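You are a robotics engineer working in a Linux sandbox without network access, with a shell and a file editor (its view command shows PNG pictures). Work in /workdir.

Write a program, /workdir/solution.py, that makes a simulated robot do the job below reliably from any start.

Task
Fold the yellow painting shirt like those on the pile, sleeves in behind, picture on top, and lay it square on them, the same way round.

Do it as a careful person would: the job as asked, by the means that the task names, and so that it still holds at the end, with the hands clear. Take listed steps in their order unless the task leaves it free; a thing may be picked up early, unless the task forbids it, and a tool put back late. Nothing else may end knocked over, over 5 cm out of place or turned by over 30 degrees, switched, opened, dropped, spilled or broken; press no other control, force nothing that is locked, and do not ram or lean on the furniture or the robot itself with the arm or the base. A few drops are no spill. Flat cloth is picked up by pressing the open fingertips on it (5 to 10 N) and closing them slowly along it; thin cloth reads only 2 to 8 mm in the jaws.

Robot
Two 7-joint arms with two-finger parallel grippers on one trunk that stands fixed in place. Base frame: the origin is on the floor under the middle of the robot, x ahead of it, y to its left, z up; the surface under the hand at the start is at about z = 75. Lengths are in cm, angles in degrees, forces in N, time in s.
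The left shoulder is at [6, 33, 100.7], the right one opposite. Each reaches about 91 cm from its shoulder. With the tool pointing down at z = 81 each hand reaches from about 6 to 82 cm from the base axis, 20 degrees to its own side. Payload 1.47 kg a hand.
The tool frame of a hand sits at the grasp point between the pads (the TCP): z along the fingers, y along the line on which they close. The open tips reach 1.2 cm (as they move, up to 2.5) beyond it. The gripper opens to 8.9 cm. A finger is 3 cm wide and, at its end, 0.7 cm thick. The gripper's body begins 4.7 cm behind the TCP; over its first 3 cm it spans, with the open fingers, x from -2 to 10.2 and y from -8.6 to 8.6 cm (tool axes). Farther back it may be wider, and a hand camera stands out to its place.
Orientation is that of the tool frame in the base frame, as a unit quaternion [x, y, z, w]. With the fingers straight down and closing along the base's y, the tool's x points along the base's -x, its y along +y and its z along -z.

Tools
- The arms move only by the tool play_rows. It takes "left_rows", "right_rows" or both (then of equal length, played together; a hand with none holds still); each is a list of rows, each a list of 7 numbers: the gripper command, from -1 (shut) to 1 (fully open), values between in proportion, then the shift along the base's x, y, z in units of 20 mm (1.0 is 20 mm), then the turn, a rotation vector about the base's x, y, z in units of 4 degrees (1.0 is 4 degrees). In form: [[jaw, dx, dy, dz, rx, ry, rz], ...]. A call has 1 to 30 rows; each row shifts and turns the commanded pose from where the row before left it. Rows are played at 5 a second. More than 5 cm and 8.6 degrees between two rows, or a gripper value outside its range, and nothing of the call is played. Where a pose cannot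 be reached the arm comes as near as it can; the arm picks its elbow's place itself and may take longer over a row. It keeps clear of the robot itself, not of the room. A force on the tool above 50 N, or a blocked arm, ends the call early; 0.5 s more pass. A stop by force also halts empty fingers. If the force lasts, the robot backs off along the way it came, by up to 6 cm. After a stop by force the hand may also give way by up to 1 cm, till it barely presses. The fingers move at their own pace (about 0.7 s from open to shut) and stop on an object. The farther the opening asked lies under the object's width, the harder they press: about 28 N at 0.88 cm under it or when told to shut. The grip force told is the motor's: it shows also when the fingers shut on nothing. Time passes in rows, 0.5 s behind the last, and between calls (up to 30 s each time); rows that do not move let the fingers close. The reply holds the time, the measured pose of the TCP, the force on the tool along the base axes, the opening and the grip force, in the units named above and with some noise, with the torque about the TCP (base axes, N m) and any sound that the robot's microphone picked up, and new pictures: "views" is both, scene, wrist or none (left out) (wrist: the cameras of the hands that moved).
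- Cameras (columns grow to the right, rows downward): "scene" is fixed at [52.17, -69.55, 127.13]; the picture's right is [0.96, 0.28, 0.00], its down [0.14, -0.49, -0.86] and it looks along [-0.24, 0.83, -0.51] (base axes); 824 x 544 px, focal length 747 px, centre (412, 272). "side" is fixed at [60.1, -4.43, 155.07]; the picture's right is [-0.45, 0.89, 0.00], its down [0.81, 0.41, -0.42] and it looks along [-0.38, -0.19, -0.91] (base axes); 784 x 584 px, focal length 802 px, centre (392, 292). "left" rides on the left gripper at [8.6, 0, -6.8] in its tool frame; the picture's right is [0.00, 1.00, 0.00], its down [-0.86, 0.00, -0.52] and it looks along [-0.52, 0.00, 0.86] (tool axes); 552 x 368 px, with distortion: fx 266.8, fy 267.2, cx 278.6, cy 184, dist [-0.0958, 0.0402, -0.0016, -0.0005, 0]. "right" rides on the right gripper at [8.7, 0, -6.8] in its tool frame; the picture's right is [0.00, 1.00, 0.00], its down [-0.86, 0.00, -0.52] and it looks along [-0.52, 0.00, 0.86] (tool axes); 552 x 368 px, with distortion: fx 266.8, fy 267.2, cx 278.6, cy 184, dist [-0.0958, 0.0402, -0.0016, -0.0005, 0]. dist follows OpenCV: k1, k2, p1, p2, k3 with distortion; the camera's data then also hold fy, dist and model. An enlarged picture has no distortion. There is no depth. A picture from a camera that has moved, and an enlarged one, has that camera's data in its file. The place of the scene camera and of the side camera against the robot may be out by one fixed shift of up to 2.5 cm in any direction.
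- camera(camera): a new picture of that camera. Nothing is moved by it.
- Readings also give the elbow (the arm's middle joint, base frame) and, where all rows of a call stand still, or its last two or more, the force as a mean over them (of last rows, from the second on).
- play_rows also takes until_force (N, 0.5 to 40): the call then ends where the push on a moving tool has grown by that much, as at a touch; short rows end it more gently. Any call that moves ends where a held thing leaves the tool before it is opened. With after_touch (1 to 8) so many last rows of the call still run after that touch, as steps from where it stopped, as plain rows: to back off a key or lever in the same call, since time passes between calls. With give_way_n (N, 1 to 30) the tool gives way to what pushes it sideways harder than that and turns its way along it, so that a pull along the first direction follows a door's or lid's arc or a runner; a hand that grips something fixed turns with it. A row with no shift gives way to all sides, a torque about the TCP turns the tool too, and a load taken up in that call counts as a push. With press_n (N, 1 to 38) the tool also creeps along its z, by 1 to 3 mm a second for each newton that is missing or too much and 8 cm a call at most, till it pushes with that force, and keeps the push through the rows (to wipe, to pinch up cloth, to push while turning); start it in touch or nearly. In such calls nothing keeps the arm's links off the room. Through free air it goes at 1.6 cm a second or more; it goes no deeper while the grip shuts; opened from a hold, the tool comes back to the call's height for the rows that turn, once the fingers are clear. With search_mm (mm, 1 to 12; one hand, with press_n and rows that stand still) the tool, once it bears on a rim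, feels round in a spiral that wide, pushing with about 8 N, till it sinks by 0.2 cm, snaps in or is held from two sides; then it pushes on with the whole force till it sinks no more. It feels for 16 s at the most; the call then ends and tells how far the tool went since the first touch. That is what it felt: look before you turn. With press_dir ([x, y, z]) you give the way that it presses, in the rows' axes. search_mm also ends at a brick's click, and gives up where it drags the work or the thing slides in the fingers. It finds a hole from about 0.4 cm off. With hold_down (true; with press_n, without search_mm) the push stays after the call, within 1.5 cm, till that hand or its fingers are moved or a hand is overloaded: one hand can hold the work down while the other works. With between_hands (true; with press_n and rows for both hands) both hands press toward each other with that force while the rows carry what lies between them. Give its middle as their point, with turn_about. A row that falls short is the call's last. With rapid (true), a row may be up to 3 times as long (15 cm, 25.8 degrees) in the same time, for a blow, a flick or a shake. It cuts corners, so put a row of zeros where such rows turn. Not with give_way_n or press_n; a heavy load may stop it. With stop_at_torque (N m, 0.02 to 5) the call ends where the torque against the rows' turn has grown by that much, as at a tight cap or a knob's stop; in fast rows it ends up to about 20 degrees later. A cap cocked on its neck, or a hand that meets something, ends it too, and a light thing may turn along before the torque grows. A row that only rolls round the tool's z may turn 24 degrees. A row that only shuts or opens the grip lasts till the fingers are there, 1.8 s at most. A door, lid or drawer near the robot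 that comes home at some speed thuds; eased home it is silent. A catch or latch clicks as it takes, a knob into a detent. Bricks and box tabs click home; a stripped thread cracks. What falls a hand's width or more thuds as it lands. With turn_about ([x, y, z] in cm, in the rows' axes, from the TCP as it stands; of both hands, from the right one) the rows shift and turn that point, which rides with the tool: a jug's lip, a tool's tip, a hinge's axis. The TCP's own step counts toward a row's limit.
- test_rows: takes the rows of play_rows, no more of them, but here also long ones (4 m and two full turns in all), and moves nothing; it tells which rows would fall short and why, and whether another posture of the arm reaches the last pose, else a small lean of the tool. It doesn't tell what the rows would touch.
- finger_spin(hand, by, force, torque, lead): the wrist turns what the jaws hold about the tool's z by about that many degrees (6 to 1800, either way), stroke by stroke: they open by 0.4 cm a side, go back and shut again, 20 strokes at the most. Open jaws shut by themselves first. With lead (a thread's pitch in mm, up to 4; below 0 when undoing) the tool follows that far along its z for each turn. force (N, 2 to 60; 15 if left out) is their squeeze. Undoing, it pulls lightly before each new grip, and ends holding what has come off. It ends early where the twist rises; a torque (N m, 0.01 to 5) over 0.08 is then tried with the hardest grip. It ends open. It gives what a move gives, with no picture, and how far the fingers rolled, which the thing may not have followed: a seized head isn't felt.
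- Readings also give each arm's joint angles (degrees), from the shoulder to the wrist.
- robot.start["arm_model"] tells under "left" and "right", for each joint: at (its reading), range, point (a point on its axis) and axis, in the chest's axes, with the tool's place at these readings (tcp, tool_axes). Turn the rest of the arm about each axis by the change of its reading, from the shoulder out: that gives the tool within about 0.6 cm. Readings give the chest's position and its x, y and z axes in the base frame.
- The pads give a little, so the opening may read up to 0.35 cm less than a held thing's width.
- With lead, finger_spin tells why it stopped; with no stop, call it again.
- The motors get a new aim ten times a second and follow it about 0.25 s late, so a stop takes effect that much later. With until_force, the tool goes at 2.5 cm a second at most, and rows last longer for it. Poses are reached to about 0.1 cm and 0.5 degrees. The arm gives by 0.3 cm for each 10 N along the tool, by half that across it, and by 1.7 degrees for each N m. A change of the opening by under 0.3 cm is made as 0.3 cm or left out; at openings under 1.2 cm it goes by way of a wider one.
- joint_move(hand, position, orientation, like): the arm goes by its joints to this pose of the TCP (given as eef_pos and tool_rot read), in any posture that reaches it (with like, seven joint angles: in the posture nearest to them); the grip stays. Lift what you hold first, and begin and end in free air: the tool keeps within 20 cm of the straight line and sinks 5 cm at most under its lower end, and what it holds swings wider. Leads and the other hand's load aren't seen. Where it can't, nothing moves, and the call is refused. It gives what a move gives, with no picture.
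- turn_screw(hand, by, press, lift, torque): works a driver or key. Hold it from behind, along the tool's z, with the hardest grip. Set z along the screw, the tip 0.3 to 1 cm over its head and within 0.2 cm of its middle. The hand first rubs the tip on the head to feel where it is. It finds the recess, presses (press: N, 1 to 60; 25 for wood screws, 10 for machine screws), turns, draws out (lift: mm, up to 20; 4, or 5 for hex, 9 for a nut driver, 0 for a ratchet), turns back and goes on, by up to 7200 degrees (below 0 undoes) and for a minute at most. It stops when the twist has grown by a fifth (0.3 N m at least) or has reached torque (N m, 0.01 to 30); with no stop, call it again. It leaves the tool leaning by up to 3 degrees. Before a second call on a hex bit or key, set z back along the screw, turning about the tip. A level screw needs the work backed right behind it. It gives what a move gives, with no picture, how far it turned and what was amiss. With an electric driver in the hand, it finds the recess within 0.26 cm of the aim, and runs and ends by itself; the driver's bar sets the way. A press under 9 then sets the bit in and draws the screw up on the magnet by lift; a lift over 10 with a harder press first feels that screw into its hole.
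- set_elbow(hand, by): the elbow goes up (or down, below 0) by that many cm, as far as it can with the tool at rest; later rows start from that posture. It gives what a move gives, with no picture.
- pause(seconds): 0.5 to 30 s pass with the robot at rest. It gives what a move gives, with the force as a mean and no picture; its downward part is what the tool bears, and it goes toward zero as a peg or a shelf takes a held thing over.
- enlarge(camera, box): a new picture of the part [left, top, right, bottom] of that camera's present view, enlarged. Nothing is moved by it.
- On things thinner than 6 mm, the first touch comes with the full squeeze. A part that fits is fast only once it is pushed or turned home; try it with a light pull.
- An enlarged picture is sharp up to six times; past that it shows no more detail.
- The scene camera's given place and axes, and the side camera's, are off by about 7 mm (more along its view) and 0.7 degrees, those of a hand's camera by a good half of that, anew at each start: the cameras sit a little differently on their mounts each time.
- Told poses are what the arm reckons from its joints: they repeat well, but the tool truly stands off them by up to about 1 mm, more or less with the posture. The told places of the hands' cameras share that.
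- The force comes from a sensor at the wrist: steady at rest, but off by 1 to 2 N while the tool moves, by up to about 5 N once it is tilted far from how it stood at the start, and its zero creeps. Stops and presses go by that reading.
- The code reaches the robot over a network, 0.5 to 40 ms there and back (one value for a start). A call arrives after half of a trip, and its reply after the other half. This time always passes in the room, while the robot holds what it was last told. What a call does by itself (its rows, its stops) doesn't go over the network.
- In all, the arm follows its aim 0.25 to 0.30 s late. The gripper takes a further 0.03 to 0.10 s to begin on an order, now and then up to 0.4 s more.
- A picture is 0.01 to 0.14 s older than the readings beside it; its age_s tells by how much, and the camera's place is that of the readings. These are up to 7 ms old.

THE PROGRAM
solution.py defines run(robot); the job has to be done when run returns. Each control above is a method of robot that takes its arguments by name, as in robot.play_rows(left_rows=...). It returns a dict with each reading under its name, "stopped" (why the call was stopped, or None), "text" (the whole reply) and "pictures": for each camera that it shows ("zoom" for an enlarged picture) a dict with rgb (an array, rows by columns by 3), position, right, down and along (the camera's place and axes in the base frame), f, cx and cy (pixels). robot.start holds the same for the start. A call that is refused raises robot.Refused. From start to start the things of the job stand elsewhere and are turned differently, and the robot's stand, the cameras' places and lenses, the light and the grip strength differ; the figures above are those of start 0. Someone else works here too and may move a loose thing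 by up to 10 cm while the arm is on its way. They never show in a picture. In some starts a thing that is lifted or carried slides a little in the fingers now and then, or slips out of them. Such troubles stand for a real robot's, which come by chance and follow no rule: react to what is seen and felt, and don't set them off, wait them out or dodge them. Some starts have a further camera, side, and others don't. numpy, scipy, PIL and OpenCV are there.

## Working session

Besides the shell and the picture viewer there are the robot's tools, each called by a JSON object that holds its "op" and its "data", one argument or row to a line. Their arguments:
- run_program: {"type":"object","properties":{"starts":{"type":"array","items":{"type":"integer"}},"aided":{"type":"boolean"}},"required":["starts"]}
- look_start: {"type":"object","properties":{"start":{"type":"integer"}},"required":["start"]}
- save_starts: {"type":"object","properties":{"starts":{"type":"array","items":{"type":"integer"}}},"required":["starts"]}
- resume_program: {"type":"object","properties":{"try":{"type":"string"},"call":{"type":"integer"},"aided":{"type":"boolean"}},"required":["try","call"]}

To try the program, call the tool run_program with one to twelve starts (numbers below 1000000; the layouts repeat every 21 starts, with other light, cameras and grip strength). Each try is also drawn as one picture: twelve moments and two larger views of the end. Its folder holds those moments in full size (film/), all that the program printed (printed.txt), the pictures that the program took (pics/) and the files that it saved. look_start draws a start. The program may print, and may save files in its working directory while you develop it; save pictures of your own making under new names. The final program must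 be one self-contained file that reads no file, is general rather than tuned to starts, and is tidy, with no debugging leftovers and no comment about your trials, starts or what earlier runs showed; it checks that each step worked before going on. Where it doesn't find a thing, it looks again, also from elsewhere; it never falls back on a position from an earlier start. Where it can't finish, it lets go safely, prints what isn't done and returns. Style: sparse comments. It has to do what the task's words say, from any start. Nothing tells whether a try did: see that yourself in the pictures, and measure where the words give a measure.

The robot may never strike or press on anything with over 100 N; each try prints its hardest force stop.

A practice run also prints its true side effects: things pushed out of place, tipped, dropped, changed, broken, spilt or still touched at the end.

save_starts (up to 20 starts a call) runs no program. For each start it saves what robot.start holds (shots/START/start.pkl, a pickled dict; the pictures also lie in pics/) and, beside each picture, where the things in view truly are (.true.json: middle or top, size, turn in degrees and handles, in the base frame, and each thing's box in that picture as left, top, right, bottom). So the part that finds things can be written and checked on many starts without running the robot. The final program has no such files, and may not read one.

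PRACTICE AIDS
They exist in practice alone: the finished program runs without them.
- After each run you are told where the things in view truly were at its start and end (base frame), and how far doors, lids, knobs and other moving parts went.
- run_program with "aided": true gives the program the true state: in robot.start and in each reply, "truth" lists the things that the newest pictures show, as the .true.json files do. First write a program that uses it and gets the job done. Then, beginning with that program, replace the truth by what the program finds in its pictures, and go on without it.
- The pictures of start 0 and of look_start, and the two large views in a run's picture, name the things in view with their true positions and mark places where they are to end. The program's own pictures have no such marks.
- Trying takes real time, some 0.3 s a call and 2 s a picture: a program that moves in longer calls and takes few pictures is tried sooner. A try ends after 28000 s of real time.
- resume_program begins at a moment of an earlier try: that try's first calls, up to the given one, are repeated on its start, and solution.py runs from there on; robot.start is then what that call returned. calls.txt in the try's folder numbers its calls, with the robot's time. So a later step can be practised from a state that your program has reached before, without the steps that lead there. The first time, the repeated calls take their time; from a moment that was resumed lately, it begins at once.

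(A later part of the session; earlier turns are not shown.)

```bash
cd /workdir; sed -n 1,520p dev/job.py
```

```text
# ---------------------------------------------------------------- the job

def pair(centre, facing, width, z):
    """Poses of two hands that hold a line of cloth between them."""
    lean = 18 * abs(np.sin(np.radians(facing)))
    return {h: dict(p=np.r_[centre + SIDE[h] * width / 2 * heading(facing + 90), z], az=facing, lean=(0, -SIDE[h] * lean))
            for h in HANDS}


def pusher(hand, pile, way, back=0.0):
    """Pose with both open fingertips against the lowest shirt's side, the hand leaning clear of what lies above."""
    ahead = heading(pile.turn + way)
    p = np.r_[pile.origin - ahead * (pile.size[1] / 2 + 1.0 + back), TABLE - 0.3]
    out = outward(hand, p)
    lean = min(range(31), key=lambda size: 10 * abs(strain(hand, p, size * ahead)) + abs(size - 18))
    return dict(p=p, az=out + wrap(bearing(-ahead) - out), lean=lean * ahead, w=FULL_OPEN)


def apart(a, b):
    """How far one frame is from another, its turn counted in."""
    return dist(a.origin, b.origin) + 0.12 * abs(wrap(a.turn - b.turn))


def laying_strain(place):
    """How far beyond easy reach the hands get in laying a folded shirt on a place."""
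    radii = np.array([[radius(h, place.world([u, 7 * SIDE[h]])) for u in (11, -8)] for h in HANDS])
    return np.maximum(radii - 77, 0).max(1).sum() + np.maximum(30 - radii, 0).sum()


class Job:
    def __init__(self, robot):
        self.arms = Arms(robot)
        self.table = self.near = self.wall = self.left = self.collar = None
        self.pile = self.home = self.pile_top = self.picture = None
        self.where = self.ends = self.expected = None

    # ------------------------------------------------------------ seeing

    def survey(self):
        """Finds the table's top, the pile and, roughly, the shirt."""
        for x, height in ((56, 68), (46, 74), (66, 74)):
            self.arms.fly({h: viewing_pose(h, np.array([x, 28.0 * SIDE[h]]), height) for h in HANDS})
            views = [View(self.arms.picture(h), (55, 0), TABLE, 90) for h in HANDS]
            tops = [c for view in views for c in view.outlines(view.table, neck=1.5)[:1]]
            if not tops:
                continue
            self.table = hull(np.vstack(tops))
            (self.near, _), (self.wall, self.left) = self.table.min(0), self.table.max(0)
            self.collar = float(np.clip(self.near + 2, 27, 36))
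            found = [(view.whole(c), len(view.print_on(c)) * CELL ** 2, centroid(c))
                     for view in views for c in view.outlines(view.cloth, neck=3) if depth_in(self.table, centroid(c)) > 0]
            for _, _, spot in sorted((f for f in found if f[1] > 10), key=lambda f: f[:2], reverse=True):
                if self.measure_pile(spot):
                    others = [f[2] for f in found if dist(f[2], spot) > 15]
                    self.where = others[0] if others else np.array([self.near + 25, self.middle()])
                    return
        raise Trouble("the pile was not found")

    def view_of(self, where, height, level, box, hand=None):
        hand = hand or min(HANDS, key=lambda h: radius(h, where))
        poses = {hand: viewing_pose(hand, where, height)}
        if not self.arms.holds(OTHER[hand]):
            poses[OTHER[hand]] = parked(OTHER[hand])
        self.arms.fly(poses)
        return View(self.arms.picture(hand, box), where, level)

    def sight(self, spot, top):
        """Frame, outline and picture of the folded shirts at a spot, if they show whole and alone."""
        for height in (46, 60):
            view = self.view_of(spot, height, top - 1.2, (86, 0, 466, 253))
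            for outline in view.outlines(view.cloth) + view.outlines(view.cloth, neck=3):
                _, sides, angle = cv2.minAreaRect(np.float32(outline))
                picture = view.print_on(outline)
                if (16 < min(sides) < 25 and max(sides) < 29 and signed_area(outline) > 0.8 * np.prod(sides)
                        and len(picture) * CELL ** 2 > 10 and dist(centroid(outline), spot) < 14 and view.whole(outline)):
                    turn = angle + 90 * round((bearing(centroid(outline) - picture.mean(0)) - angle) / 90)
                    return view.block(outline, wrap(turn), TABLE + 0.5), outline, picture
        return None

    def measure_pile(self, spot):
        """Takes the pile's height, size and place, and where its picture sits."""
        for _ in range(3):
            rough = self.sight(spot, TABLE + 4)
            if rough is None:
                return False
            self.pile_top = self.feel_height(rough[0].origin)
            seen = self.sight(rough[0].origin, self.pile_top)
            if seen and dist(seen[0].origin, rough[0].origin) < 2:
                self.home = self.pile = seen[0]
                self.picture = self.pile.local(seen[2])
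                return True
        return False

    def find_pile(self, load=0.0):
        seen = self.sight(self.pile.origin, self.pile_top + load)
        if seen:
            self.pile = Frame(seen[0].origin, seen[0].turn, self.home.size)
        return bool(seen)

    def follow_pile(self):
        """Looks at the bare pile again; if someone has moved it, it belongs there from now on."""
        before = self.pile
        if self.find_pile() and apart(before, self.pile) > 3:
            self.home = Frame(self.home.origin + self.pile.origin - before.origin,
                              self.home.turn + self.pile.turn - before.turn, self.home.size)

    def feel_height(self, spot):
        hand = min(HANDS, key=lambda h: radius(h, spot))
        self.arms.fly({hand: dict(p=np.r_[spot, TABLE + 11], az=outward(hand, spot), lean=(0, 0), w=1.5)})
        self.arms.move({hand: dict(z=TABLE)}, speed=5, until_force=3)
        height = self.arms.tip(hand)[2] + 0.03 * self.arms.reply[hand + "_force"][2]
        self.arms.move({hand: dict(by=[0, 0, 8])})
        return height

    def look(self, height=64, level=0.5, hand=None):
        """A view of the shirt and its outline."""
        box = (76, 0, 476, 267)
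        for attempt in range(4):
            view = self.view_of(self.where, height, TABLE + level, box, hand)
            free = view.fill(self.table) & ~view.hidden_by(self.pile.corners(2), self.pile_top)
            free = free | (cv2.dilate(view.fill(self.table), disc(8)) > view.fill(self.table))
            outlines = view.outlines(view.cloth & free)
            if outlines and (hand or attempt > 1 or view.whole(outlines[0])):
                self.where = centroid(outlines[0])
                return view, outlines[0]
            self.where = centroid(outlines[0]) if outlines else np.array([self.near + 25, self.middle() + 25 * (attempt - 1)])
            height, box = 70, box if outlines else None
        raise Trouble("the shirt was not found")

    # ------------------------------------------------------------ room on the table

    def free_span(self):
        return self.pile.corners()[:, 1].max() + 3, self.left - 3

    def middle(self):
        return float(np.clip(np.mean(self.free_span()), -14, 14))

    def clear_line(self, pile):
        """The least y on which the spread shirt keeps clear of the pile."""
        corners = pile.corners()
        rim = np.vstack([np.linspace(a, b, 5) for a, b in zip(corners, np.roll(corners, 1, 0))])
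        return float(np.max(rim[:, 1] + np.where(rim[:, 0] < self.collar + 24, 27, 20)))

    def make_room(self):
        far = self.collar + LENGTH - 8
        limit = min(self.left - 26, np.clip(np.sqrt(max(81 ** 2 - far ** 2, 0)) - 20, 4, 17))
        if self.clear_line(self.pile) > limit:
            self.push(self.best_push(self.pushes(lambda pile: 3 * max(self.clear_line(pile) - limit + 3, 0)))[1])

    # ------------------------------------------------------------ moving the pile

    def pushes(self, cost_of):
        """Pushes along arcs (way, length, turn), and None for no push, cheapest first."""
        options = [(cost_of(self.pile), None)]
        for push in itertools.product((90, -90), range(2, 45), range(-60, 61, 4)):
            if abs(push[2]) < 2.8 * push[1]:
                options.append((cost_of(self.pile.pushed(*push)) + 1.5 + 0.04 * push[1] + 0.02 * abs(push[2]), push))
        return sorted(options, key=lambda option: option[0])

    def pile_hand(self):
        return min(HANDS, key=lambda h: radius(h, self.home.origin))

    def best_push(self, options, obstacle=None):
        hand = self.pile_hand()
        for cost, push in options:
            if push is None:
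                return cost, None
            way, length, turn = push
            path = [self.pile.pushed(way, length * s, turn * s) for s in (1, 0.7, 0.4)]
            if obstacle is not None and any(overlap(pile.corners(), obstacle.corners(2.5)) for pile in path):
                continue
            poses = [pusher(hand, self.pile, way), pusher(hand, path[0], way), pusher(hand, path[0], -way)]
            if (min(depth_in(self.table, corner) for corner in path[0].corners()) > -1.5
                    and all(abs(strain(hand, p["p"], p["lean"])) < 2 and abs(p["az"] - outward(hand, p["p"])) < 155 for p in poses)):
                return cost, push

    def push(self, push, load=0.0):
        if push is None:
            return
        arms, hand = self.arms, self.pile_hand()
        way, length, turn = push
        start = pusher(hand, self.pile, way, back=3)
        arms.fly({hand: dict(start, p=start["p"] + [0, 0, 16])})
        arms.move({hand: dict(by=[0, 0, -10])})
        if not arms.move({hand: dict(z=start["p"][2])}, speed=5, until_force=6):
            arms.move({hand: dict(by=[0, 0, 14])})
            self.find_pile(load)
            return
        path = [self.pile.pushed(way, length * s, turn * s) for s in np.linspace(0, 1, int(length / 1.8) + 2)]
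        ways = [{hand: pusher(hand, path[0], way), "speed": 6}] + [{hand: pusher(hand, pile, way), "rows": 1} for pile in path[1:]]
        arms.move(*ways, {hand: {}, "rows": 1}, {hand: pusher(hand, path[-1], way, back=3)}, {hand: dict(by=[0, 0, 14])})
        self.pile = path[-1]
        self.find_pile(load)

    def return_pile(self, load):
        for limit in (2.0, 3.2, 3.2, 3.2):
            if apart(self.pile, self.home) > limit:
                self.push(self.best_push(self.pushes(lambda pile: 2 * apart(pile, self.home)))[1], load)

    # ------------------------------------------------------------ handling cloth

    def plan(self, grips, slack, hands=None, twist=0):
        """The cheapest way to give grips to hands: cost, poses and {hand: grip}."""
        plans = []
        for order in [hands] if hands else itertools.permutations(HANDS, len(grips)):
            given = dict(zip(order, grips))
            facing = bearing(given["left"][0] - given["right"][0]) - 90 if len(given) == 2 else None
            if facing is None or abs(wrap(facing)) < 125:
                plans.append((*plan_pinch(given, slack, self.wall, None if facing is None else wrap(facing) + twist), given))
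        return min(plans, key=lambda plan: plan[0], default=(np.inf, None, None))

    def pinch(self, plan, opening=BITE + 1.8, force=7, level=TABLE):
        """One finger holds the cloth on the grip's spot while the other sweeps its edge into the jaws."""
        _, poses, grips = plan
        if poses is None:
            raise Trouble("the cloth is out of reach")
        arms = self.arms
        poses = {h: dict(pose, p=pose["p"] + [0, 0, level - TABLE]) for h, pose in poses.items()}
        sweep = {}
        for h, (_, inward) in grips.items():
            line = heading(poses[h]["az"] + 90)
            sweep[h] = np.r_[line * (line @ inward) * opening / 2, 0]
        idle = {h: parked(h) for h in HANDS if h not in poses and not arms.holds(h)}
        arms.fly({**idle, **{h: dict(pose, p=pose["p"] - sweep[h] + [0, 0, 7], w=opening) for h, pose in poses.items()}})
        landed = arms.move({h: dict(z=pose["p"][2] + 0.6) for h, pose in poses.items()}, speed=12)
        if landed:
            arms.move({**each(poses), "rows": 2}, {**{h: dict(w=0, by=sweep[h]) for h in poses}, "rows": round(opening)},
                      {**each(poses), "rows": 1}, press_n=force)
        if not landed or not all(map(arms.holds, poses)):
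            raise Trouble("the fingers did not catch the cloth")
        return list(poses)

    def haul(self, *ways, **options):
        """Moves hands that hold cloth, and checks that they still do."""
        played = self.arms.move(*ways, **options)
        if not played or not all(self.arms.holds(h) for h in HANDS if h in ways[0]):
            raise Trouble("the cloth slipped from the fingers")

    def release(self, ways, brush=BITE):
        """Opens, and strokes the edge that stood between the fingers down along {hand: way}."""
        self.arms.move({**{h: dict(w=2.6, by=np.r_[0.3 * way, 0]) for h, way in ways.items()}, "rows": 2},
                       {**{h: dict(by=np.r_[brush * way, 0.6]) for h, way in ways.items()}, "speed": 8},
                       each(ways, by=[0, 0, 9]))

    def swing(self, goal):
        """Waypoints that bring two hands to their poses with the line between them turning evenly."""
        arms = self.arms
        ends = []
        for tips in ([arms.tip(h) for h in HANDS], [goal[h]["p"] for h in HANDS]):
            line = (tips[0] - tips[1])[:2]
            ends.append(np.r_[np.mean(tips, 0)[:2], wrap(bearing(line) - 90), np.linalg.norm(line)])
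        ways = []
        for s in np.linspace(0, 1, 2 + int(abs(ends[1][2] - ends[0][2]) / 22))[1:]:
            state = ends[0] + s * (ends[1] - ends[0])
            way = pair(state[:2], *state[2:], 0)
            for h in HANDS:
                now = arms.pose[h]
                way[h]["p"][2] = now[2] + (goal[h]["p"][2] - now[2]) * s ** 0.5
                way[h].update(az=now[3] + s * (goal[h]["az"] - now[3]), lean=now[4:6] + s * (goal[h]["lean"] - now[4:6]))
            ways.append(way)
        return ways

    def lay(self, end, facing, length, width, drop, crosswise=False):
        """Lifts the shirt by both hands and draws it out flat along the table to end."""
        arms = self.arms
        ahead = heading(facing)
        now = wrap(bearing(arms.tip("left") - arms.tip("right")) - 90)
        twist = {h: 90 * np.sign(-facing or arms.pose[h][3] - now) * crosswise for h in HANDS}

        def at(back, height):
            poses = pair(end - back * ahead, facing, width, TABLE + height)
            return {h: dict(pose, az=facing + twist[h]) for h, pose in poses.items()}

        self.haul(each(HANDS, by=[0, 0, 5]), *self.swing(at(length + 4, drop + 5)))
        self.haul(at(length - 1, drop - 2), at(8, 5), {**at(0, 1.5), "speed": 12})
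        self.ends, self.expected = [arms.tip(h)[:2] for h in HANDS], facing
        self.release({h: ahead if crosswise else SIDE[h] * heading(facing + 90) for h in HANDS})
        self.where = end - length / 2 * ahead

    def lay_ahead(self, slack=0.0):
        low, high = self.free_span()
        width = dist(self.arms.tip("left")[:2], self.arms.tip("right")[:2]) + slack
        width = min(width, 2 * min(self.middle() - low, high - self.middle()) - 6)
        self.lay(np.array([max(self.near + 3, 31) + 35, self.middle()]), 0, 35, max(width, 22), 38)

    def trail(self, hand, keep):
        """Hangs the shirt from one hand and draws it to that hand's side, so that its farthest point trails."""
        side, x, y = SIDE[hand], max(self.near + 17, 44), self.middle()
        az = np.clip(self.arms.pose[hand][3], -75, 75)
        self.haul({hand: dict(by=[0, 0, 12])},
                  {hand: dict(p=[x, y - 15 * side, TABLE + 56], az=az, lean=(0, 0))})
        end = [x, y + 32 * side, TABLE + 22] if keep else [x, y + 19 * side, TABLE + 2.5]
        self.haul({hand: dict(p=[x, y + 10 * side, TABLE + 26])}, {hand: dict(p=end)})
        if not keep:
            self.release({hand: np.array([0, side])})
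        self.where = np.array([x, y])

    def let_go(self):
        """Puts down whatever is held, in the middle of the free space."""
        arms = self.arms
        holders = [h for h in HANDS if arms.holds(h)][:1]
        empty = [h for h in HANDS if h not in holders]
        arms.move({**each(empty, w=5), "rows": 2}, {h: dict(z=max(arms.tip(h)[2] + 3, TABLE + 15)) for h in empty})
        for h in holders:
            if arms.tip(h)[2] < TABLE + 3:
                arms.move({h: dict(w=4), "rows": 2}, {h: dict(by=[0, 0, 12])})
                continue
            try:
                arms.fly({OTHER[h]: parked(OTHER[h])})
                self.trail(h, keep=False)
            except Trouble:
                arms.move({h: dict(w=5), "rows": 2}, {h: dict(z=max(arms.tip(h)[2], TABLE + 15))})

    # ------------------------------------------------------------ spreading

    def pinch_farthest(self, outline, score, hands=None):
        """Pinches the outline's point of highest score that lies on the free table and in reach."""
        points = outline[::4]
        for tip in points[np.argsort(-score(points))]:
            grip = tip_grip(outline, tip)
            if depth_in(self.table, tip) > 2 and depth_in(self.pile.corners(), tip) < -3.5:
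                plan = self.plan([grip], 60, hands)
                if plan[1]:
                    return self.pinch(plan, opening=BITE + 2)[0]
        raise Trouble("the shirt is out of reach")

    def hang_out(self, outline, score, rounds):
        """Takes the lowest point of the hanging shirt, over some rounds, and lays it out by the last two."""
        hand = self.pinch_farthest(outline, score)
        for left_over in reversed(range(rounds)):
            self.trail(hand, keep=not left_over)
            start, hand = self.arms.tip(hand)[:2], OTHER[hand]
            _, outline = self.look(hand=hand)
            self.pinch_farthest(outline, lambda points: SIDE[hand] * (points[:, 1] - start[1]), [hand])
        self.lay_ahead(slack=5)

    def lay_by_sleeves(self, outline, cuff, end):
        """Lays the shirt out by a cuff and by the tip at which it was let go."""
        near = outline[np.linalg.norm(outline - end, axis=1) < max(-depth_in(outline, end), 0) + 10]
        tip = near[np.argmax(near @ unit(end - centroid(outline)))]
        self.pinch(self.plan([tip_grip(outline, cuff), tip_grip(outline, tip)], 75), opening=BITE + 2)
        self.lay_ahead()

    def open_up(self, view, outline, ends):
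        """Works toward a hold on both sleeves, from which the hem hangs open."""
        cuffs = find_cuffs(view, outline)
        trailing = [cuff for cuff in cuffs if ends and min(dist(cuff, end) for end in ends) > 12]
        if trailing:
            self.lay_by_sleeves(outline, trailing[0], max(ends, key=lambda end: dist(end, trailing[0])))
        elif ends:
            self.hang_out(outline, lambda points: np.linalg.norm(points[:, None] - ends, axis=2).sum(1), 1)
        elif cuffs:
            self.hang_out(outline, lambda points: -np.linalg.norm(points - cuffs[0], axis=1), 1)
        else:
            self.hang_out(outline, lambda points: np.linalg.norm(points - centroid(outline), axis=1), 2)

    def line(self):
        """The y along which the shirt is folded."""
        return min(max(0, self.clear_line(self.pile)), self.left - 26)

    def plan_hem(self, hem, outline, left, twist=0):
        """Plan that gives the left hand that side's corner; to be turned over, the hem is held across its own edge."""
        sides = {s: side_grip(hem, outline, s) for s in (1, -1)}
        corners = {s: end_grip(hem, outline, hem.local(sides[s][0])[1] + 0.5 * s, -1) for s in (1, -1)}
        plans = [(self.plan([corners[left], corners[-left]], 45, HANDS, twist), True),
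                 (self.plan([sides[left], sides[-left]], 45, HANDS), False)]
        return min(plans, key=lambda option: option[0][0] + 40 * (left > 0 and not option[1]))

    def lay_by_hem(self, hem, outline, face_up):
        """Lays the shirt face down with its collar near or, if the hands must change corners first, sideways.

        Tells whether it was held by its side edges, which leaves the hem flat."""
        plan, crosswise = self.plan_hem(hem, outline, 1 if face_up else -1)
        place = np.array([self.collar + LENGTH - 2, self.line()]), 0, LENGTH - 1.5
        if not plan[1]:
            low, high = self.free_span()
            side = 1 if low + high > 0 else -1
            plan, crosswise = self.plan_hem(hem, outline, -1 if face_up else 1, 90 * side)
            place = np.array([max(self.near + 21, 48), np.clip((high if side > 0 else low) - 37 * side, -10, 10)]), -90 * side, 34
        self.pinch(plan)
        width = np.clip(dist(*(grip[0] for grip in plan[2].values())) + 1, 22, HEM - 2 * BITE + crosswise)
        self.lay(*place, width, LENGTH - 1.5, crosswise=crosswise)
        self.ends, self.expected = None, self.expected + 180
        return not crosswise

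    def spread(self):
        """Gets the shirt flat and face down with its collar near; gives its hem's frame and its outline."""
        relays, settled = 0, False
        for _ in range(25):
            view, outline = self.look()
            hem, ends = find_hem(view, outline, self.expected), self.ends
            face_up = len(view.print_on(outline)) * CELL ** 2 > 8
            if hem and settled and not face_up and abs(wrap(hem.turn - 180)) < 20 and lies_flat(hem, outline):
                return hem, outline
            self.ends = self.expected = None
            relays, settled = (relays + 1) % 8 if hem else 0, False
            try:
                if relays:
                    settled = self.lay_by_hem(hem, outline, face_up)
                else:
                    self.open_up(view, outline, ends)
            except Trouble:
                self.let_go()
                self.follow_pile()
        raise Trouble("the shirt could not be spread flat")

    # ------------------------------------------------------------ folding

    def arc(self, targets, height, rise):
        """Turns the held cloth over like a page, to {hand: spot}."""
        moves = {}
        for h, spot in targets.items():
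            start, end = self.arms.tip(h), np.r_[spot, TABLE + height] + heel(self.arms.pose[h][4:6])
            moves[h] = start, end - start, dist(start[:2], end[:2])
        ways = []
        for s in np.linspace(0, 1, 5 + int(max(span for _, _, span in moves.values()) / 3))[1:]:
            along = 0.3 * (1 - np.cos(np.pi * s)) + 0.4 * s
            up = rise * abs(np.sin(np.pi * s)) ** 0.8
            ways.append({"rows": 1, **{h: dict(p=start + shift * [along, along, s] + [0, 0, up * span])
                                       for h, (start, shift, span) in moves.items()}})
        self.haul(*ways)

    def fold_in(self, shirt, spot, side, line, height, pull=0.0):
        """Folds one place of a side edge over the line that lies so far from the shirt's middle."""
        hand, = self.pinch(self.plan([(shirt.world(spot), -side * shirt.v)], 20), opening=BITE + 2)
        self.arc({hand: shirt.world([spot[0] + pull, 2 * side * line - spot[1]])}, height, 0.36)
        self.release({hand: -side * shirt.v})

    def fold_sides(self, shirt, outline):
        half = self.home.size[1] / 2
        for s in (1, -1):
            middle = side_at(shirt.local(outline), 7, s, 3) - HEM / 2
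            self.fold_in(shirt, shirt.local(side_grip(shirt, outline, s, 3.0)[0]), s, middle + half - 1.3, 1.6)
            outline = self.look(58)[1]
        for s, height in ((1, 1.7), (-1, 2.4)):
            points = shirt.local(outline)
            hem = shirt.world([end_at(points, 0, -1, 5), (side_at(points, 3, 1) - side_at(points, 3, -1)) / 2])
            shirt = Frame(hem, bearing(find_neck(shirt, outline) - hem))
            points = shirt.local(outline)
            score = s * points[:, 1] - 0.3 * abs(points[:, 0] - 33)
            tip = points[score > score.max() - 0.6].mean(0)
            self.fold_in(shirt, tip - [0, s * (BITE - 0.3)], s, half, height, pull=2.0)
            outline = self.look(58, 1.0)[1]
        points = shirt.local(outline)
        widths = np.array([side_at(points, u, 1, 1) + side_at(points, u, -1, 1) for u in range(3, 39, 5)])
        if np.any(abs(widths - 2 * half + 1) > 3):
            raise Trouble("the sides did not fold in straight")
        return shirt, outline

    def fold_hem_over(self, shirt, outline):
        points = shirt.local(outline)
        low, high = ([s * side_at(points, u, s) for s in (1, -1)] for u in (3, 35))
        plan = self.plan([end_grip(shirt, outline, v, -1) for v in (low[0] - 1.8, low[1] + 1.8)], 30)
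        hands = self.pinch(plan)
        crease = points[:, 0].max() - self.home.size[0] + 1.3
        held = {h: shirt.local(plan[2][h][0]) for h in hands}
        self.arc({h: shirt.world([2 * crease - u - 0.5, v + np.mean(high) - np.mean(low)]) for h, (u, v) in held.items()}, 2.6, 0.38)
        self.release({h: shirt.u for h in hands})
        self.where = shirt.world([crease + self.home.size[0] / 2, 0])
        return shirt.turn

    def find_folded(self, turn):
        view, outline = self.look(46, 1.5)
        turn += wrap(cv2.minAreaRect(np.float32(outline))[2] - turn, 90)
        folded = view.block(outline, turn, TABLE + 0.5)
        if np.any(abs(folded.size - self.home.size) > 4):
            raise Trouble("the fold did not come out neat")
        return folded

    # ------------------------------------------------------------ stacking

    def transfer(self, folded, place, level):
        """Carries the folded shirt by the corners of its fold and draws it out flat on a place."""
        bite, reach = BITE + 1, folded.size / 2 - [0, 2.3]
        grips = [(folded.world([bite - reach[0], SIDE[h] * np.sign(folded.u[0]) * reach[1]]), folded.u) for h in HANDS]
        self.pinch(self.plan(grips, 20, HANDS), opening=bite + 1.6, force=9)
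        held = {h: self.arms.pose[h].copy() for h in HANDS}
        spin = wrap(place.turn) - wrap(folded.turn, 180)
        turned = Frame((0, 0), spin)

        def over(u, height):
            return {h: dict(p=np.r_[place.world([u, SIDE[h] * reach[1]]), level + height], az=held[h][3] + spin,
                            lean=turned.world(held[h][4:6])) for h in HANDS}

        hang = folded.size[0] - bite
        end = bite + 2.2 - self.home.size[0] / 2
        high = self.pile_top + hang + 3
        self.haul(each(HANDS, by=np.r_[-3 * folded.u, 5]), {h: dict(xy=held[h][:2] - 5 * folded.u, z=high) for h in HANDS}, speed=13)
        self.haul(*self.swing(over(end + hang + 1.5, high - level)), speed=15)
        self.haul(over(end + hang - 0.5, hang), over(end + 4, 5), over(end, 1.7), speed=10)
        self.release({h: -place.u for h in HANDS}, bite + 1.5)
        self.where = place.origin

    def pat(self, place, level):
        """Pats the folded shirt flat over its sleeves and along its fold."""
        hand = min(HANDS, key=lambda h: radius(h, place.origin))
        out = outward(hand, place.origin)
        spots = [(place.world([u, v]), depth) for u, depth in ((2, 1.5), (-8.5, 1.0)) for v in (-2, 2)]
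        self.arms.fly({hand: dict(p=np.r_[spots[0][0], level + 7], az=out + wrap(place.turn - out, 180), lean=(0, 0), w=7)})
        for spot, depth in spots:
            self.arms.move({hand: dict(p=np.r_[spot, level + 5.5])}, {hand: dict(z=level + depth), "speed": 8},
                           {hand: {}, "rows": 2}, {hand: dict(z=level + 5.5), "speed": 12})

    def fetch_pile(self, folded):
        """Brings the pile within reach of both hands, first putting the folded shirt aside if it is in the way."""
        self.follow_pile()
        options = self.pushes(lambda pile: 0.6 * laying_strain(pile))
        choices = [(*self.best_push(options, folded), None)]
        for y in np.arange(self.left - 13, self.left - 45, -6):
            aside = Frame([max(self.near + 15, 44), y], 0, folded.size)
            if not overlap(aside.corners(3), self.pile.corners()):
                cost, push = self.best_push(options, aside)
                choices.append((cost + 3 + laying_strain(aside), push, aside))
        _, push, aside = min(choices, key=lambda choice: choice[0])
        if aside:
            self.transfer(folded, aside, TABLE)
        self.push(push)
        return self.find_folded(aside.turn if aside else folded.turn) if push or aside else folded
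```

```bash
cd /workdir; sed -n 520,580p dev/job.py; echo ------; cat dev/dbg.py; echo ------; cat dev/hooks.py; echo -----; cat dev/main.py; cat dev/mock2.py; cat dev/sum.sh
```

```text
        return self.find_folded(aside.turn if aside else folded.turn) if push or aside else folded

    def inspect(self):
        """By how much the shirt on the pile is out, as a share of what is allowed."""
        seen = self.sight(self.pile.origin, self.pile_top + 2.5)
        if seen is None:
            return np.inf
        stack, outline, picture = seen
        points, half = self.pile.local(outline), self.home.size / 2 + 0.2
        edges = np.max(np.r_[points.max(0) - half, -points.min(0) - half])
        shift = np.max(abs(self.pile.local(picture).mean(0) - self.picture.mean(0)))
        hidden = 1 - len(picture) / len(self.picture)
        return max(edges / 2.5, shift / 2.5, np.max(stack.size - self.home.size) / 2.5, jut(stack, outline) / 1.5, hidden / 0.35)

    def take_off(self):
        """Takes the shirt off the pile if it lies there."""
        for _ in range(3):
            spot = self.pile.world([-3, 0])
            level = self.feel_height(spot)
            if abs(level - self.pile_top) < 0.3 or level < TABLE + 0.3:
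                return
            try:
                hand, = self.pinch(self.plan([(spot, self.pile.v)], 60), opening=6, level=level)
                self.arms.fly({OTHER[hand]: parked(OTHER[hand])})
                self.trail(hand, keep=False)
            except Trouble:
                self.let_go()

    def fold_and_stack(self):
        self.make_room()
        turn = self.fold_hem_over(*self.fold_sides(*self.spread()))
        folded = self.fetch_pile(self.find_folded(turn))
        self.transfer(folded, self.pile, self.pile_top)
        self.pat(self.pile, self.pile_top)
        return self.inspect()

    def run(self):
        self.survey()
        flaw = "the shirt is not folded"
        for attempt, allowed in enumerate(ALLOWED):
            try:
                if attempt:
                    self.take_off()
                    self.follow_pile()
                if self.fold_and_stack() < allowed:
                    flaw = None
                    break
                flaw = "the shirt does not lie neat and square on the pile"
            except Trouble as trouble:
                flaw = str(trouble)
                self.let_go()
        self.return_pile(2.5)
        self.arms.fly({h: parked(h) for h in HANDS})
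        if flaw:
            print("Not done:", flaw)
------


# ---- development hooks
import builtins, os, pickle, time, sys
np.set_printoptions(precision=1, suppress=True, linewidth=200)
_lf = None
CAP = 620
def log(*a):
    global _lf
    if not os.path.exists('printed.txt'): return builtins.print(*a)
    _lf = _lf or open('log.txt', 'w'); builtins.print(*a, file=_lf, flush=True)
def START():
    return int(os.getcwd().split('start')[-1].split('_')[0])
class Spy:
    def __init__(s, r):
        s.r = r; s.start = r.start; s.Refused = r.Refused; s.k = 0; s.truth = r.start.get('truth'); s.t0 = time.time(); s.clock = r.start['clock']; s.last = r.start
    def __getattr__(s, name):
        f = getattr(s.r, name)
        def g(**kw):
            if s.clock > s.start['clock'] + CAP: raise RuntimeError('time cap')
            d = f(**kw); s.k += 1
            fr = sys._getframe(1); names = []
            while fr and len(names) < 4:
                if fr.f_code.co_name not in ('move', 'picture', '<dictcomp>', '<listcomp>', '<module>'): names.append(fr.f_code.co_name)
                fr = fr.f_back
            if name in ('camera', 'enlarge'):
                p = d['pictures']['zoom' if name == 'enlarge' else kw['camera']]
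                if d.get('truth'): s.truth = d['truth']
                pickle.dump({'pic': {k: v for k, v in p.items() if k != 'rgb'}, 'truth': d.get('truth'), 'by': names}, open(f'p{s.k:03d}.pkl', 'wb'))
                cv2.imwrite(f'p{s.k:03d}.jpg', p['rgb'][..., ::-1], [1, 97, cv2.IMWRITE_JPEG_SAMPLING_FACTOR, cv2.IMWRITE_JPEG_SAMPLING_FACTOR_444])
                p['k'] = s.k
            elif 'clock' in d:
                hs = [h for h in HANDS if h + '_rows' in kw] or HANDS
                n = len(kw.get(hs[0] + '_rows', []))
                txt = ''
                for h in hs:
                    e = ''
                    if h + '_rows' in kw and hasattr(s, 'last'):
                        e = f" e={np.linalg.norm(np.array(s.last[h+'_eef_pos']) + 2*np.sum(kw[h+'_rows'],0)[1:4] - d[h+'_eef_pos']):.1f}"
                    txt += f" |{h[0]} {np.array(d[h+'_eef_pos'])}{e} F{np.array(d[h+'_force'])} w={d[h+'_gripper_width']} J{np.round(d[h+'_joint angles']).astype(int).tolist()}".replace(', ', ',')
                log(f"#{s.k} {names[0]} t={d['clock']:.1f}(+{d['clock']-s.clock:.1f},{n}r) R={time.time()-s.t0:.0f}{txt}", ('STOP ' + d['stopped'][:90]) if d['stopped'] else '')
                s.clock = d['clock']; s.last = d
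            return d
        return g
    def shirt(s):
        t = [x for x in (s.truth or []) if x['name'].startswith('yellow')]
        return t[0] if t else None
def draw(view, name, polys=(), pts=(), centre=None, half=32):
    im = np.ascontiguousarray(view.rgb[..., ::-1]).copy()
    cols = [(255, 0, 255), (255, 80, 0), (0, 0, 255), (255, 255, 255), (0, 0, 0)]
    for i, p in enumerate(polys): cv2.polylines(im, [np.round(view.cells(np.asarray(p)[:, :2]) * 16).astype(np.int32)], True, cols[i % 5], 1, cv2.LINE_AA, 4)
    for i, p in enumerate(pts): cv2.circle(im, tuple(np.round(view.cells(np.asarray(p)[:2])).astype(int).tolist()), 3, cols[i % 5], -1)
    c = view.cells(centre) if centre is not None else np.array(im.shape[:2]) / 2
    n = int(2 * half / CELL)
    im = cv2.getRectSubPix(im, (n, n), (float(c[0]), float(c[1])))[::-1, ::-1]
    if name: cv2.imwrite(name + '.jpg', im, [1, 92])
    return np.ascontiguousarray(im)
def loadpic(f):
    d = pickle.load(open(f + '.pkl', 'rb')); d['pic']['rgb'] = cv2.imread(f + '.jpg')[..., ::-1].copy(); return d
def guarded(f):
    def run(robot):
        import traceback
        try: f(Spy(robot))
        except Exception as e:
            log(traceback.format_exc()); builtins.print('EXC', repr(e)[:100])
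    return run
------

def _rgb(view):
    uv = project(view.pic, np.dstack([view.xy, np.full(view.xy.shape[:2], view.height)])).astype(np.float32)
    view.rgb = cv2.remap(view.pic['rgb'], uv[..., 0], uv[..., 1], cv2.INTER_CUBIC)
    return view
def _fmt(x):
    if isinstance(x, Frame): return f"F({x.origin},{x.turn:.0f},{x.size})"
    if isinstance(x, np.ndarray) and x.size > 8: return '..'
    if isinstance(x, (list, tuple)): return '(' + ','.join(_fmt(y) for y in x) + ')'
    if isinstance(x, dict): return '{' + ','.join(f'{k}:{_fmt(y)}' for k, y in x.items()) + '}'
    if isinstance(x, (float, np.floating)): return f'{x:.2f}' if abs(x) < 3 else f'{x:.1f}'
    if callable(x) or isinstance(x, View): return '..'
    return str(x)
_S = dict(n=0, last='start', job=None)
def _trace(name, mark=True):
    f = getattr(Job, name)
    def g(self, *a, **k):
        _S['job'] = self
        log('>>', name, 'call', self.arms.robot.k, _fmt(a)[:260])
        if mark: _S['last'] = name
        try: r = f(self, *a, **k)
        except Trouble as t:
            if not getattr(t, 'told', 0): log('!! TROUBLE', name, t); t.told = 1
            raise
        if name in ('find_pile', 'measure_pile', 'feel_height', 'find_folded', 'inspect'): log('<<', name, _fmt(r), _fmt(self.pile), [(t['centre'], t['yaw'] + 90) for t in (self.arms.robot.truth or []) if t['name'].startswith('folded')])
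        if name == 'survey': log('<< table', _fmt((self.near, self.wall, self.left)))
        return r
    setattr(Job, name, g)
for _n in 'make_room push hang_out lay_by_sleeves take_off lay_by_hem let_go fold_sides fold_in fold_hem_over transfer pat'.split(): _trace(_n)
for _n in 'survey find_pile measure_pile follow_pile inspect feel_height find_folded pinch lay fetch_pile return_pile spread'.split(): _trace(_n, False)
_view_of = Job.view_of
def view_of(self, where, height, level, box, hand=None):
    v = _view_of(self, where, height, level, box, hand); _S['n'] += 1
    t = self.arms.robot.shirt(); by = sys._getframe(1).f_code.co_name
    _S['name'] = f"v{_S['n']:02d}_{'P' if by == 'sight' else ''}{_S['last']}"; _S['pts'] = t['own_corners'] + [t['neck']] if t else []
    _S['where'] = np.array(where); _S['half'] = 20 if height < 50 else 33
    draw(_rgb(v), _S['name'], [], _S['pts'], where, _S['half'])
    pickle.dump((where, level), open(f"w{self.arms.robot.k:03d}.pkl", 'wb'))
    log('LOOK', _S['name'], 'call', self.arms.robot.k, t and ' '.join(f'{k}={t[k]}'.replace(' ', '') for k in t if k not in ('name', 'box', 'centre')))
    return v
Job.view_of = view_of
_find_hem = find_hem
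def find_hem(view, outline, expected):
    hem = _find_hem(view, outline, expected); cuffs = find_cuffs(view, outline)[:1]
    draw(view, _S['name'], ([hem.world([(17, HEM / 2), (0, HEM / 2), (0, -HEM / 2), (17, -HEM / 2)])] if hem else []) + [c + 2 * heading(np.arange(0, 360, 30)).T for c in cuffs], _S['pts'], _S['where'], 33)
    log('HEM', _fmt(hem), 'H' if hem else 'c' if cuffs else '-', 'area', round(signed_area(outline)), 'pink', round(len(view.print_on(outline)) * CELL ** 2), 'flat', bool(hem and lies_flat(hem, outline)))
    if hem:
        p = hem.local(outline)
        log('   ', _fmt([[side_at(p, u, s, 0.5) for u in range(4, 21, 4)] + [side_at(p, 32, s, 7)] + [end_at(p, s * v, 1) for v in (5, 11)] for s in (1, -1)]))
    return hem
_fco = Job.fold_hem_over
def fco(self, shirt, outline):
    p = shirt.local(outline)
    log('STRIP', ' '.join(f"{k}:{-side_at(p, k, -1, .6):.1f}/{side_at(p, k, 1, .6):.1f}" for k in range(2, 41, 4)), 'u', p[:, 0].min().round(1), p[:, 0].max().round(1))
    return _fco(self, shirt, outline)
Job.fold_hem_over = fco

def restore(robot, run):
    import re
    job = Job(robot); txt = open(f'/workdir/runs/{run}_start{START()}/log.txt').read()
    job.near, job.wall, job.left = map(float, re.search(r'<< table \((.*)\)', txt)[1].split(','))
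    job.table = np.array([(job.near, job.left - 96), (job.wall, job.left - 96), (job.wall, job.left), (job.near, job.left)])
    job.collar = float(np.clip(job.near + 2, 27, 36))
    fr = lambda m: Frame(np.array(m[0].split(), float), float(m[1]), np.array(m[2].split(), float))
    ps = re.findall(r'<< find_pile True F\(\[(.*?)\],(.*?),\[(.*?)\]', txt.split('>> spread')[0])
    job.home, job.pile, job.pile_top = fr(ps[0]), fr(ps[-1]), 79.2
    job.size = job.home.size - 0.3
    job.where = np.array([job.collar + 22, job.line()])
    return job


def side_view(j, at0, level, name):
    h = 'left' if at0[1] > -12 else 'right'
    best = None
    for b in range(0, 360, 15):
        at = np.r_[at0 + 27 * heading(b), level + 15]
        d = np.r_[at0, level + 1] - at; az = outward(h, at) + wrap(bearing(d) - outward(h, at)); pitch = np.degrees(np.arctan2(np.hypot(*d[:2]), -d[2]))
        lean = heading(az) * min(pitch + CAMERA_TILT - 12, 66)
        p = at - orientation(az, *lean).apply(CAMERA_AT) + [0, 0, 4]
        c = 10 * abs(strain(h, p, lean)) + abs(az - outward(h, at)) * .3 + abs(abs(wrap(b - j.pile.turn)) - 110) * .5
        if best is None or c < best[0]: best = c, dict(p=p, az=az, lean=lean, w=FULL_OPEN)
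    j.arms.fly({h: best[1], OTHER[h]: parked(OTHER[h])})
    cv2.imwrite(f"v{_S['n']:02d}_z{name}.jpg", j.arms.picture(h, (126, 0, 426, 300))['rgb'][..., ::-1])
    j.arms.move({h: dict(by=[0, 0, 12])})
_sight = Job.sight
def sight(self, spot, top):
    r = _sight(self, spot, top)
    if r and sys._getframe(1).f_code.co_name == 'inspect':
        stack, outline, picture = r; p = self.pile.local(outline); half = self.home.size / 2 + .2
        log('STACK', 'edges', np.r_[p.max(0) - half, -p.min(0) - half], 'print', self.pile.local(picture).mean(0) - self.picture.mean(0), 'size', stack.size - self.home.size, f'turn {wrap(stack.turn - self.pile.turn):.0f} jut {jut(stack, outline):.2f} area {len(picture) / len(self.picture):.2f}')
    return r
Job.sight = sight
_inspect = Job.inspect
def inspect(self):
    r = _inspect(self)
    try:
        if os.path.exists('printed.txt'): side_view(self, self.pile.origin, self.pile_top + 1.5, 'side')
    except Trouble: pass
    return r
Job.inspect = inspect
-----

@guarded
def run(robot):
    Job(robot).run()
import sys,os; sys.path.insert(0,'/workdir/dev')
from mock import *
m=load(); J=m.Job; R=[None]
def after(name,g):
    f=getattr(J,name)
    def h(self,*a,**k):
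        r=f(self,*a,**k); g(self,R[0],*a,**k); return r
    setattr(J,name,h)
def rect(F,a,b,w): return F.world([(a,w),(b,w),(b,-w),(a,-w)])
def ho(j,r,*a): r.flat(j.where,np.random.choice([0,0,0,180,90,-90])+np.random.uniform(-20,20),np.random.rand()<.5)
after('hang_out',ho)
def lay(j,r,end,facing,length,width,drop=None,crosswise=False):
    r.flat(end-19*m.heading(facing),facing+180,abs(facing)>1)
after('lay',lay)
cnt=[0]
def fi(j,r,shirt,*a,**k):
    cnt[0]+=1
    if cnt[0]%4==0: r.cloth=rect(shirt,0,42.5,9)
after('fold_in',fi)
def fc(j,r,shirt,o):
    F=m.Frame(j.where,shirt.turn); r.cloth=rect(F,-10.5,10.5,9.5); r.pink=None
after('fold_hem_over',fc)
def tr(j,r,folded,F,level): r.cloth=rect(F,-11,11,9.5); r.pink=rect(F,-10,0,4)
after('transfer',tr)
fp=J.sight
def sight(self,spot,top):
    if self.pile is not None:
        if getattr(R[0],'on',0): R[0].cloth=rect(self.pile,-11,11,9.5); R[0].pink=None
        R[0].pile=dict(centre=[*self.pile.origin,79.2],yaw=self.pile.turn-90)
    return fp(self,spot,top)
J.sight=sight
after('pat',lambda j,r,*a: setattr(r,'on',1))
for n in map(int,sys.argv[1:]):
    os.makedirs(f'/tmp/mock/0_start{n}',exist_ok=True); os.chdir(f'/tmp/mock/0_start{n}'); print('=====',n); R[0]=Mock(n); cnt[0]=0; np.random.seed(n)
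    t=thing(R[0].things,'yellow')[0]; t.setdefault('neck',[0,0,0]); t.setdefault('own_corners',[[0,0,0]]*4)
    m.run(R[0])
for d in $(ls -d runs/$1_start* | sort -t t -k3 -n); do echo "== ${d##*start}: $(grep -E '^>> (hang_out|lay_by|let_go|fold_sides|fold_hem|transfer|push|take_off|adjust)|^!!|^HEM|^#|^<< inspect' $d/log.txt | awk '/^#/{t=$3; sub(/t=/,"",t); sub(/\..*/,"",t); next} /^HEM/{for(i=1;i<=NF;i++) if($i=="area") printf "[%s%s%s] ",$(i-1),($(i+3)>8?"u":""),($(i+5)=="True"?"*":""); next} /^!!/{printf "!%s:%s ", $3,$NF; next} /^<</{printf "<%s>@%s ", $3,t; next} /push.*None/{next} {n=$2; sub(/lay_by_/,"",n); if(n=="fold_sides") n=n "@" t; printf "%s ", n} END{printf "T=%s",t}')"; done
```

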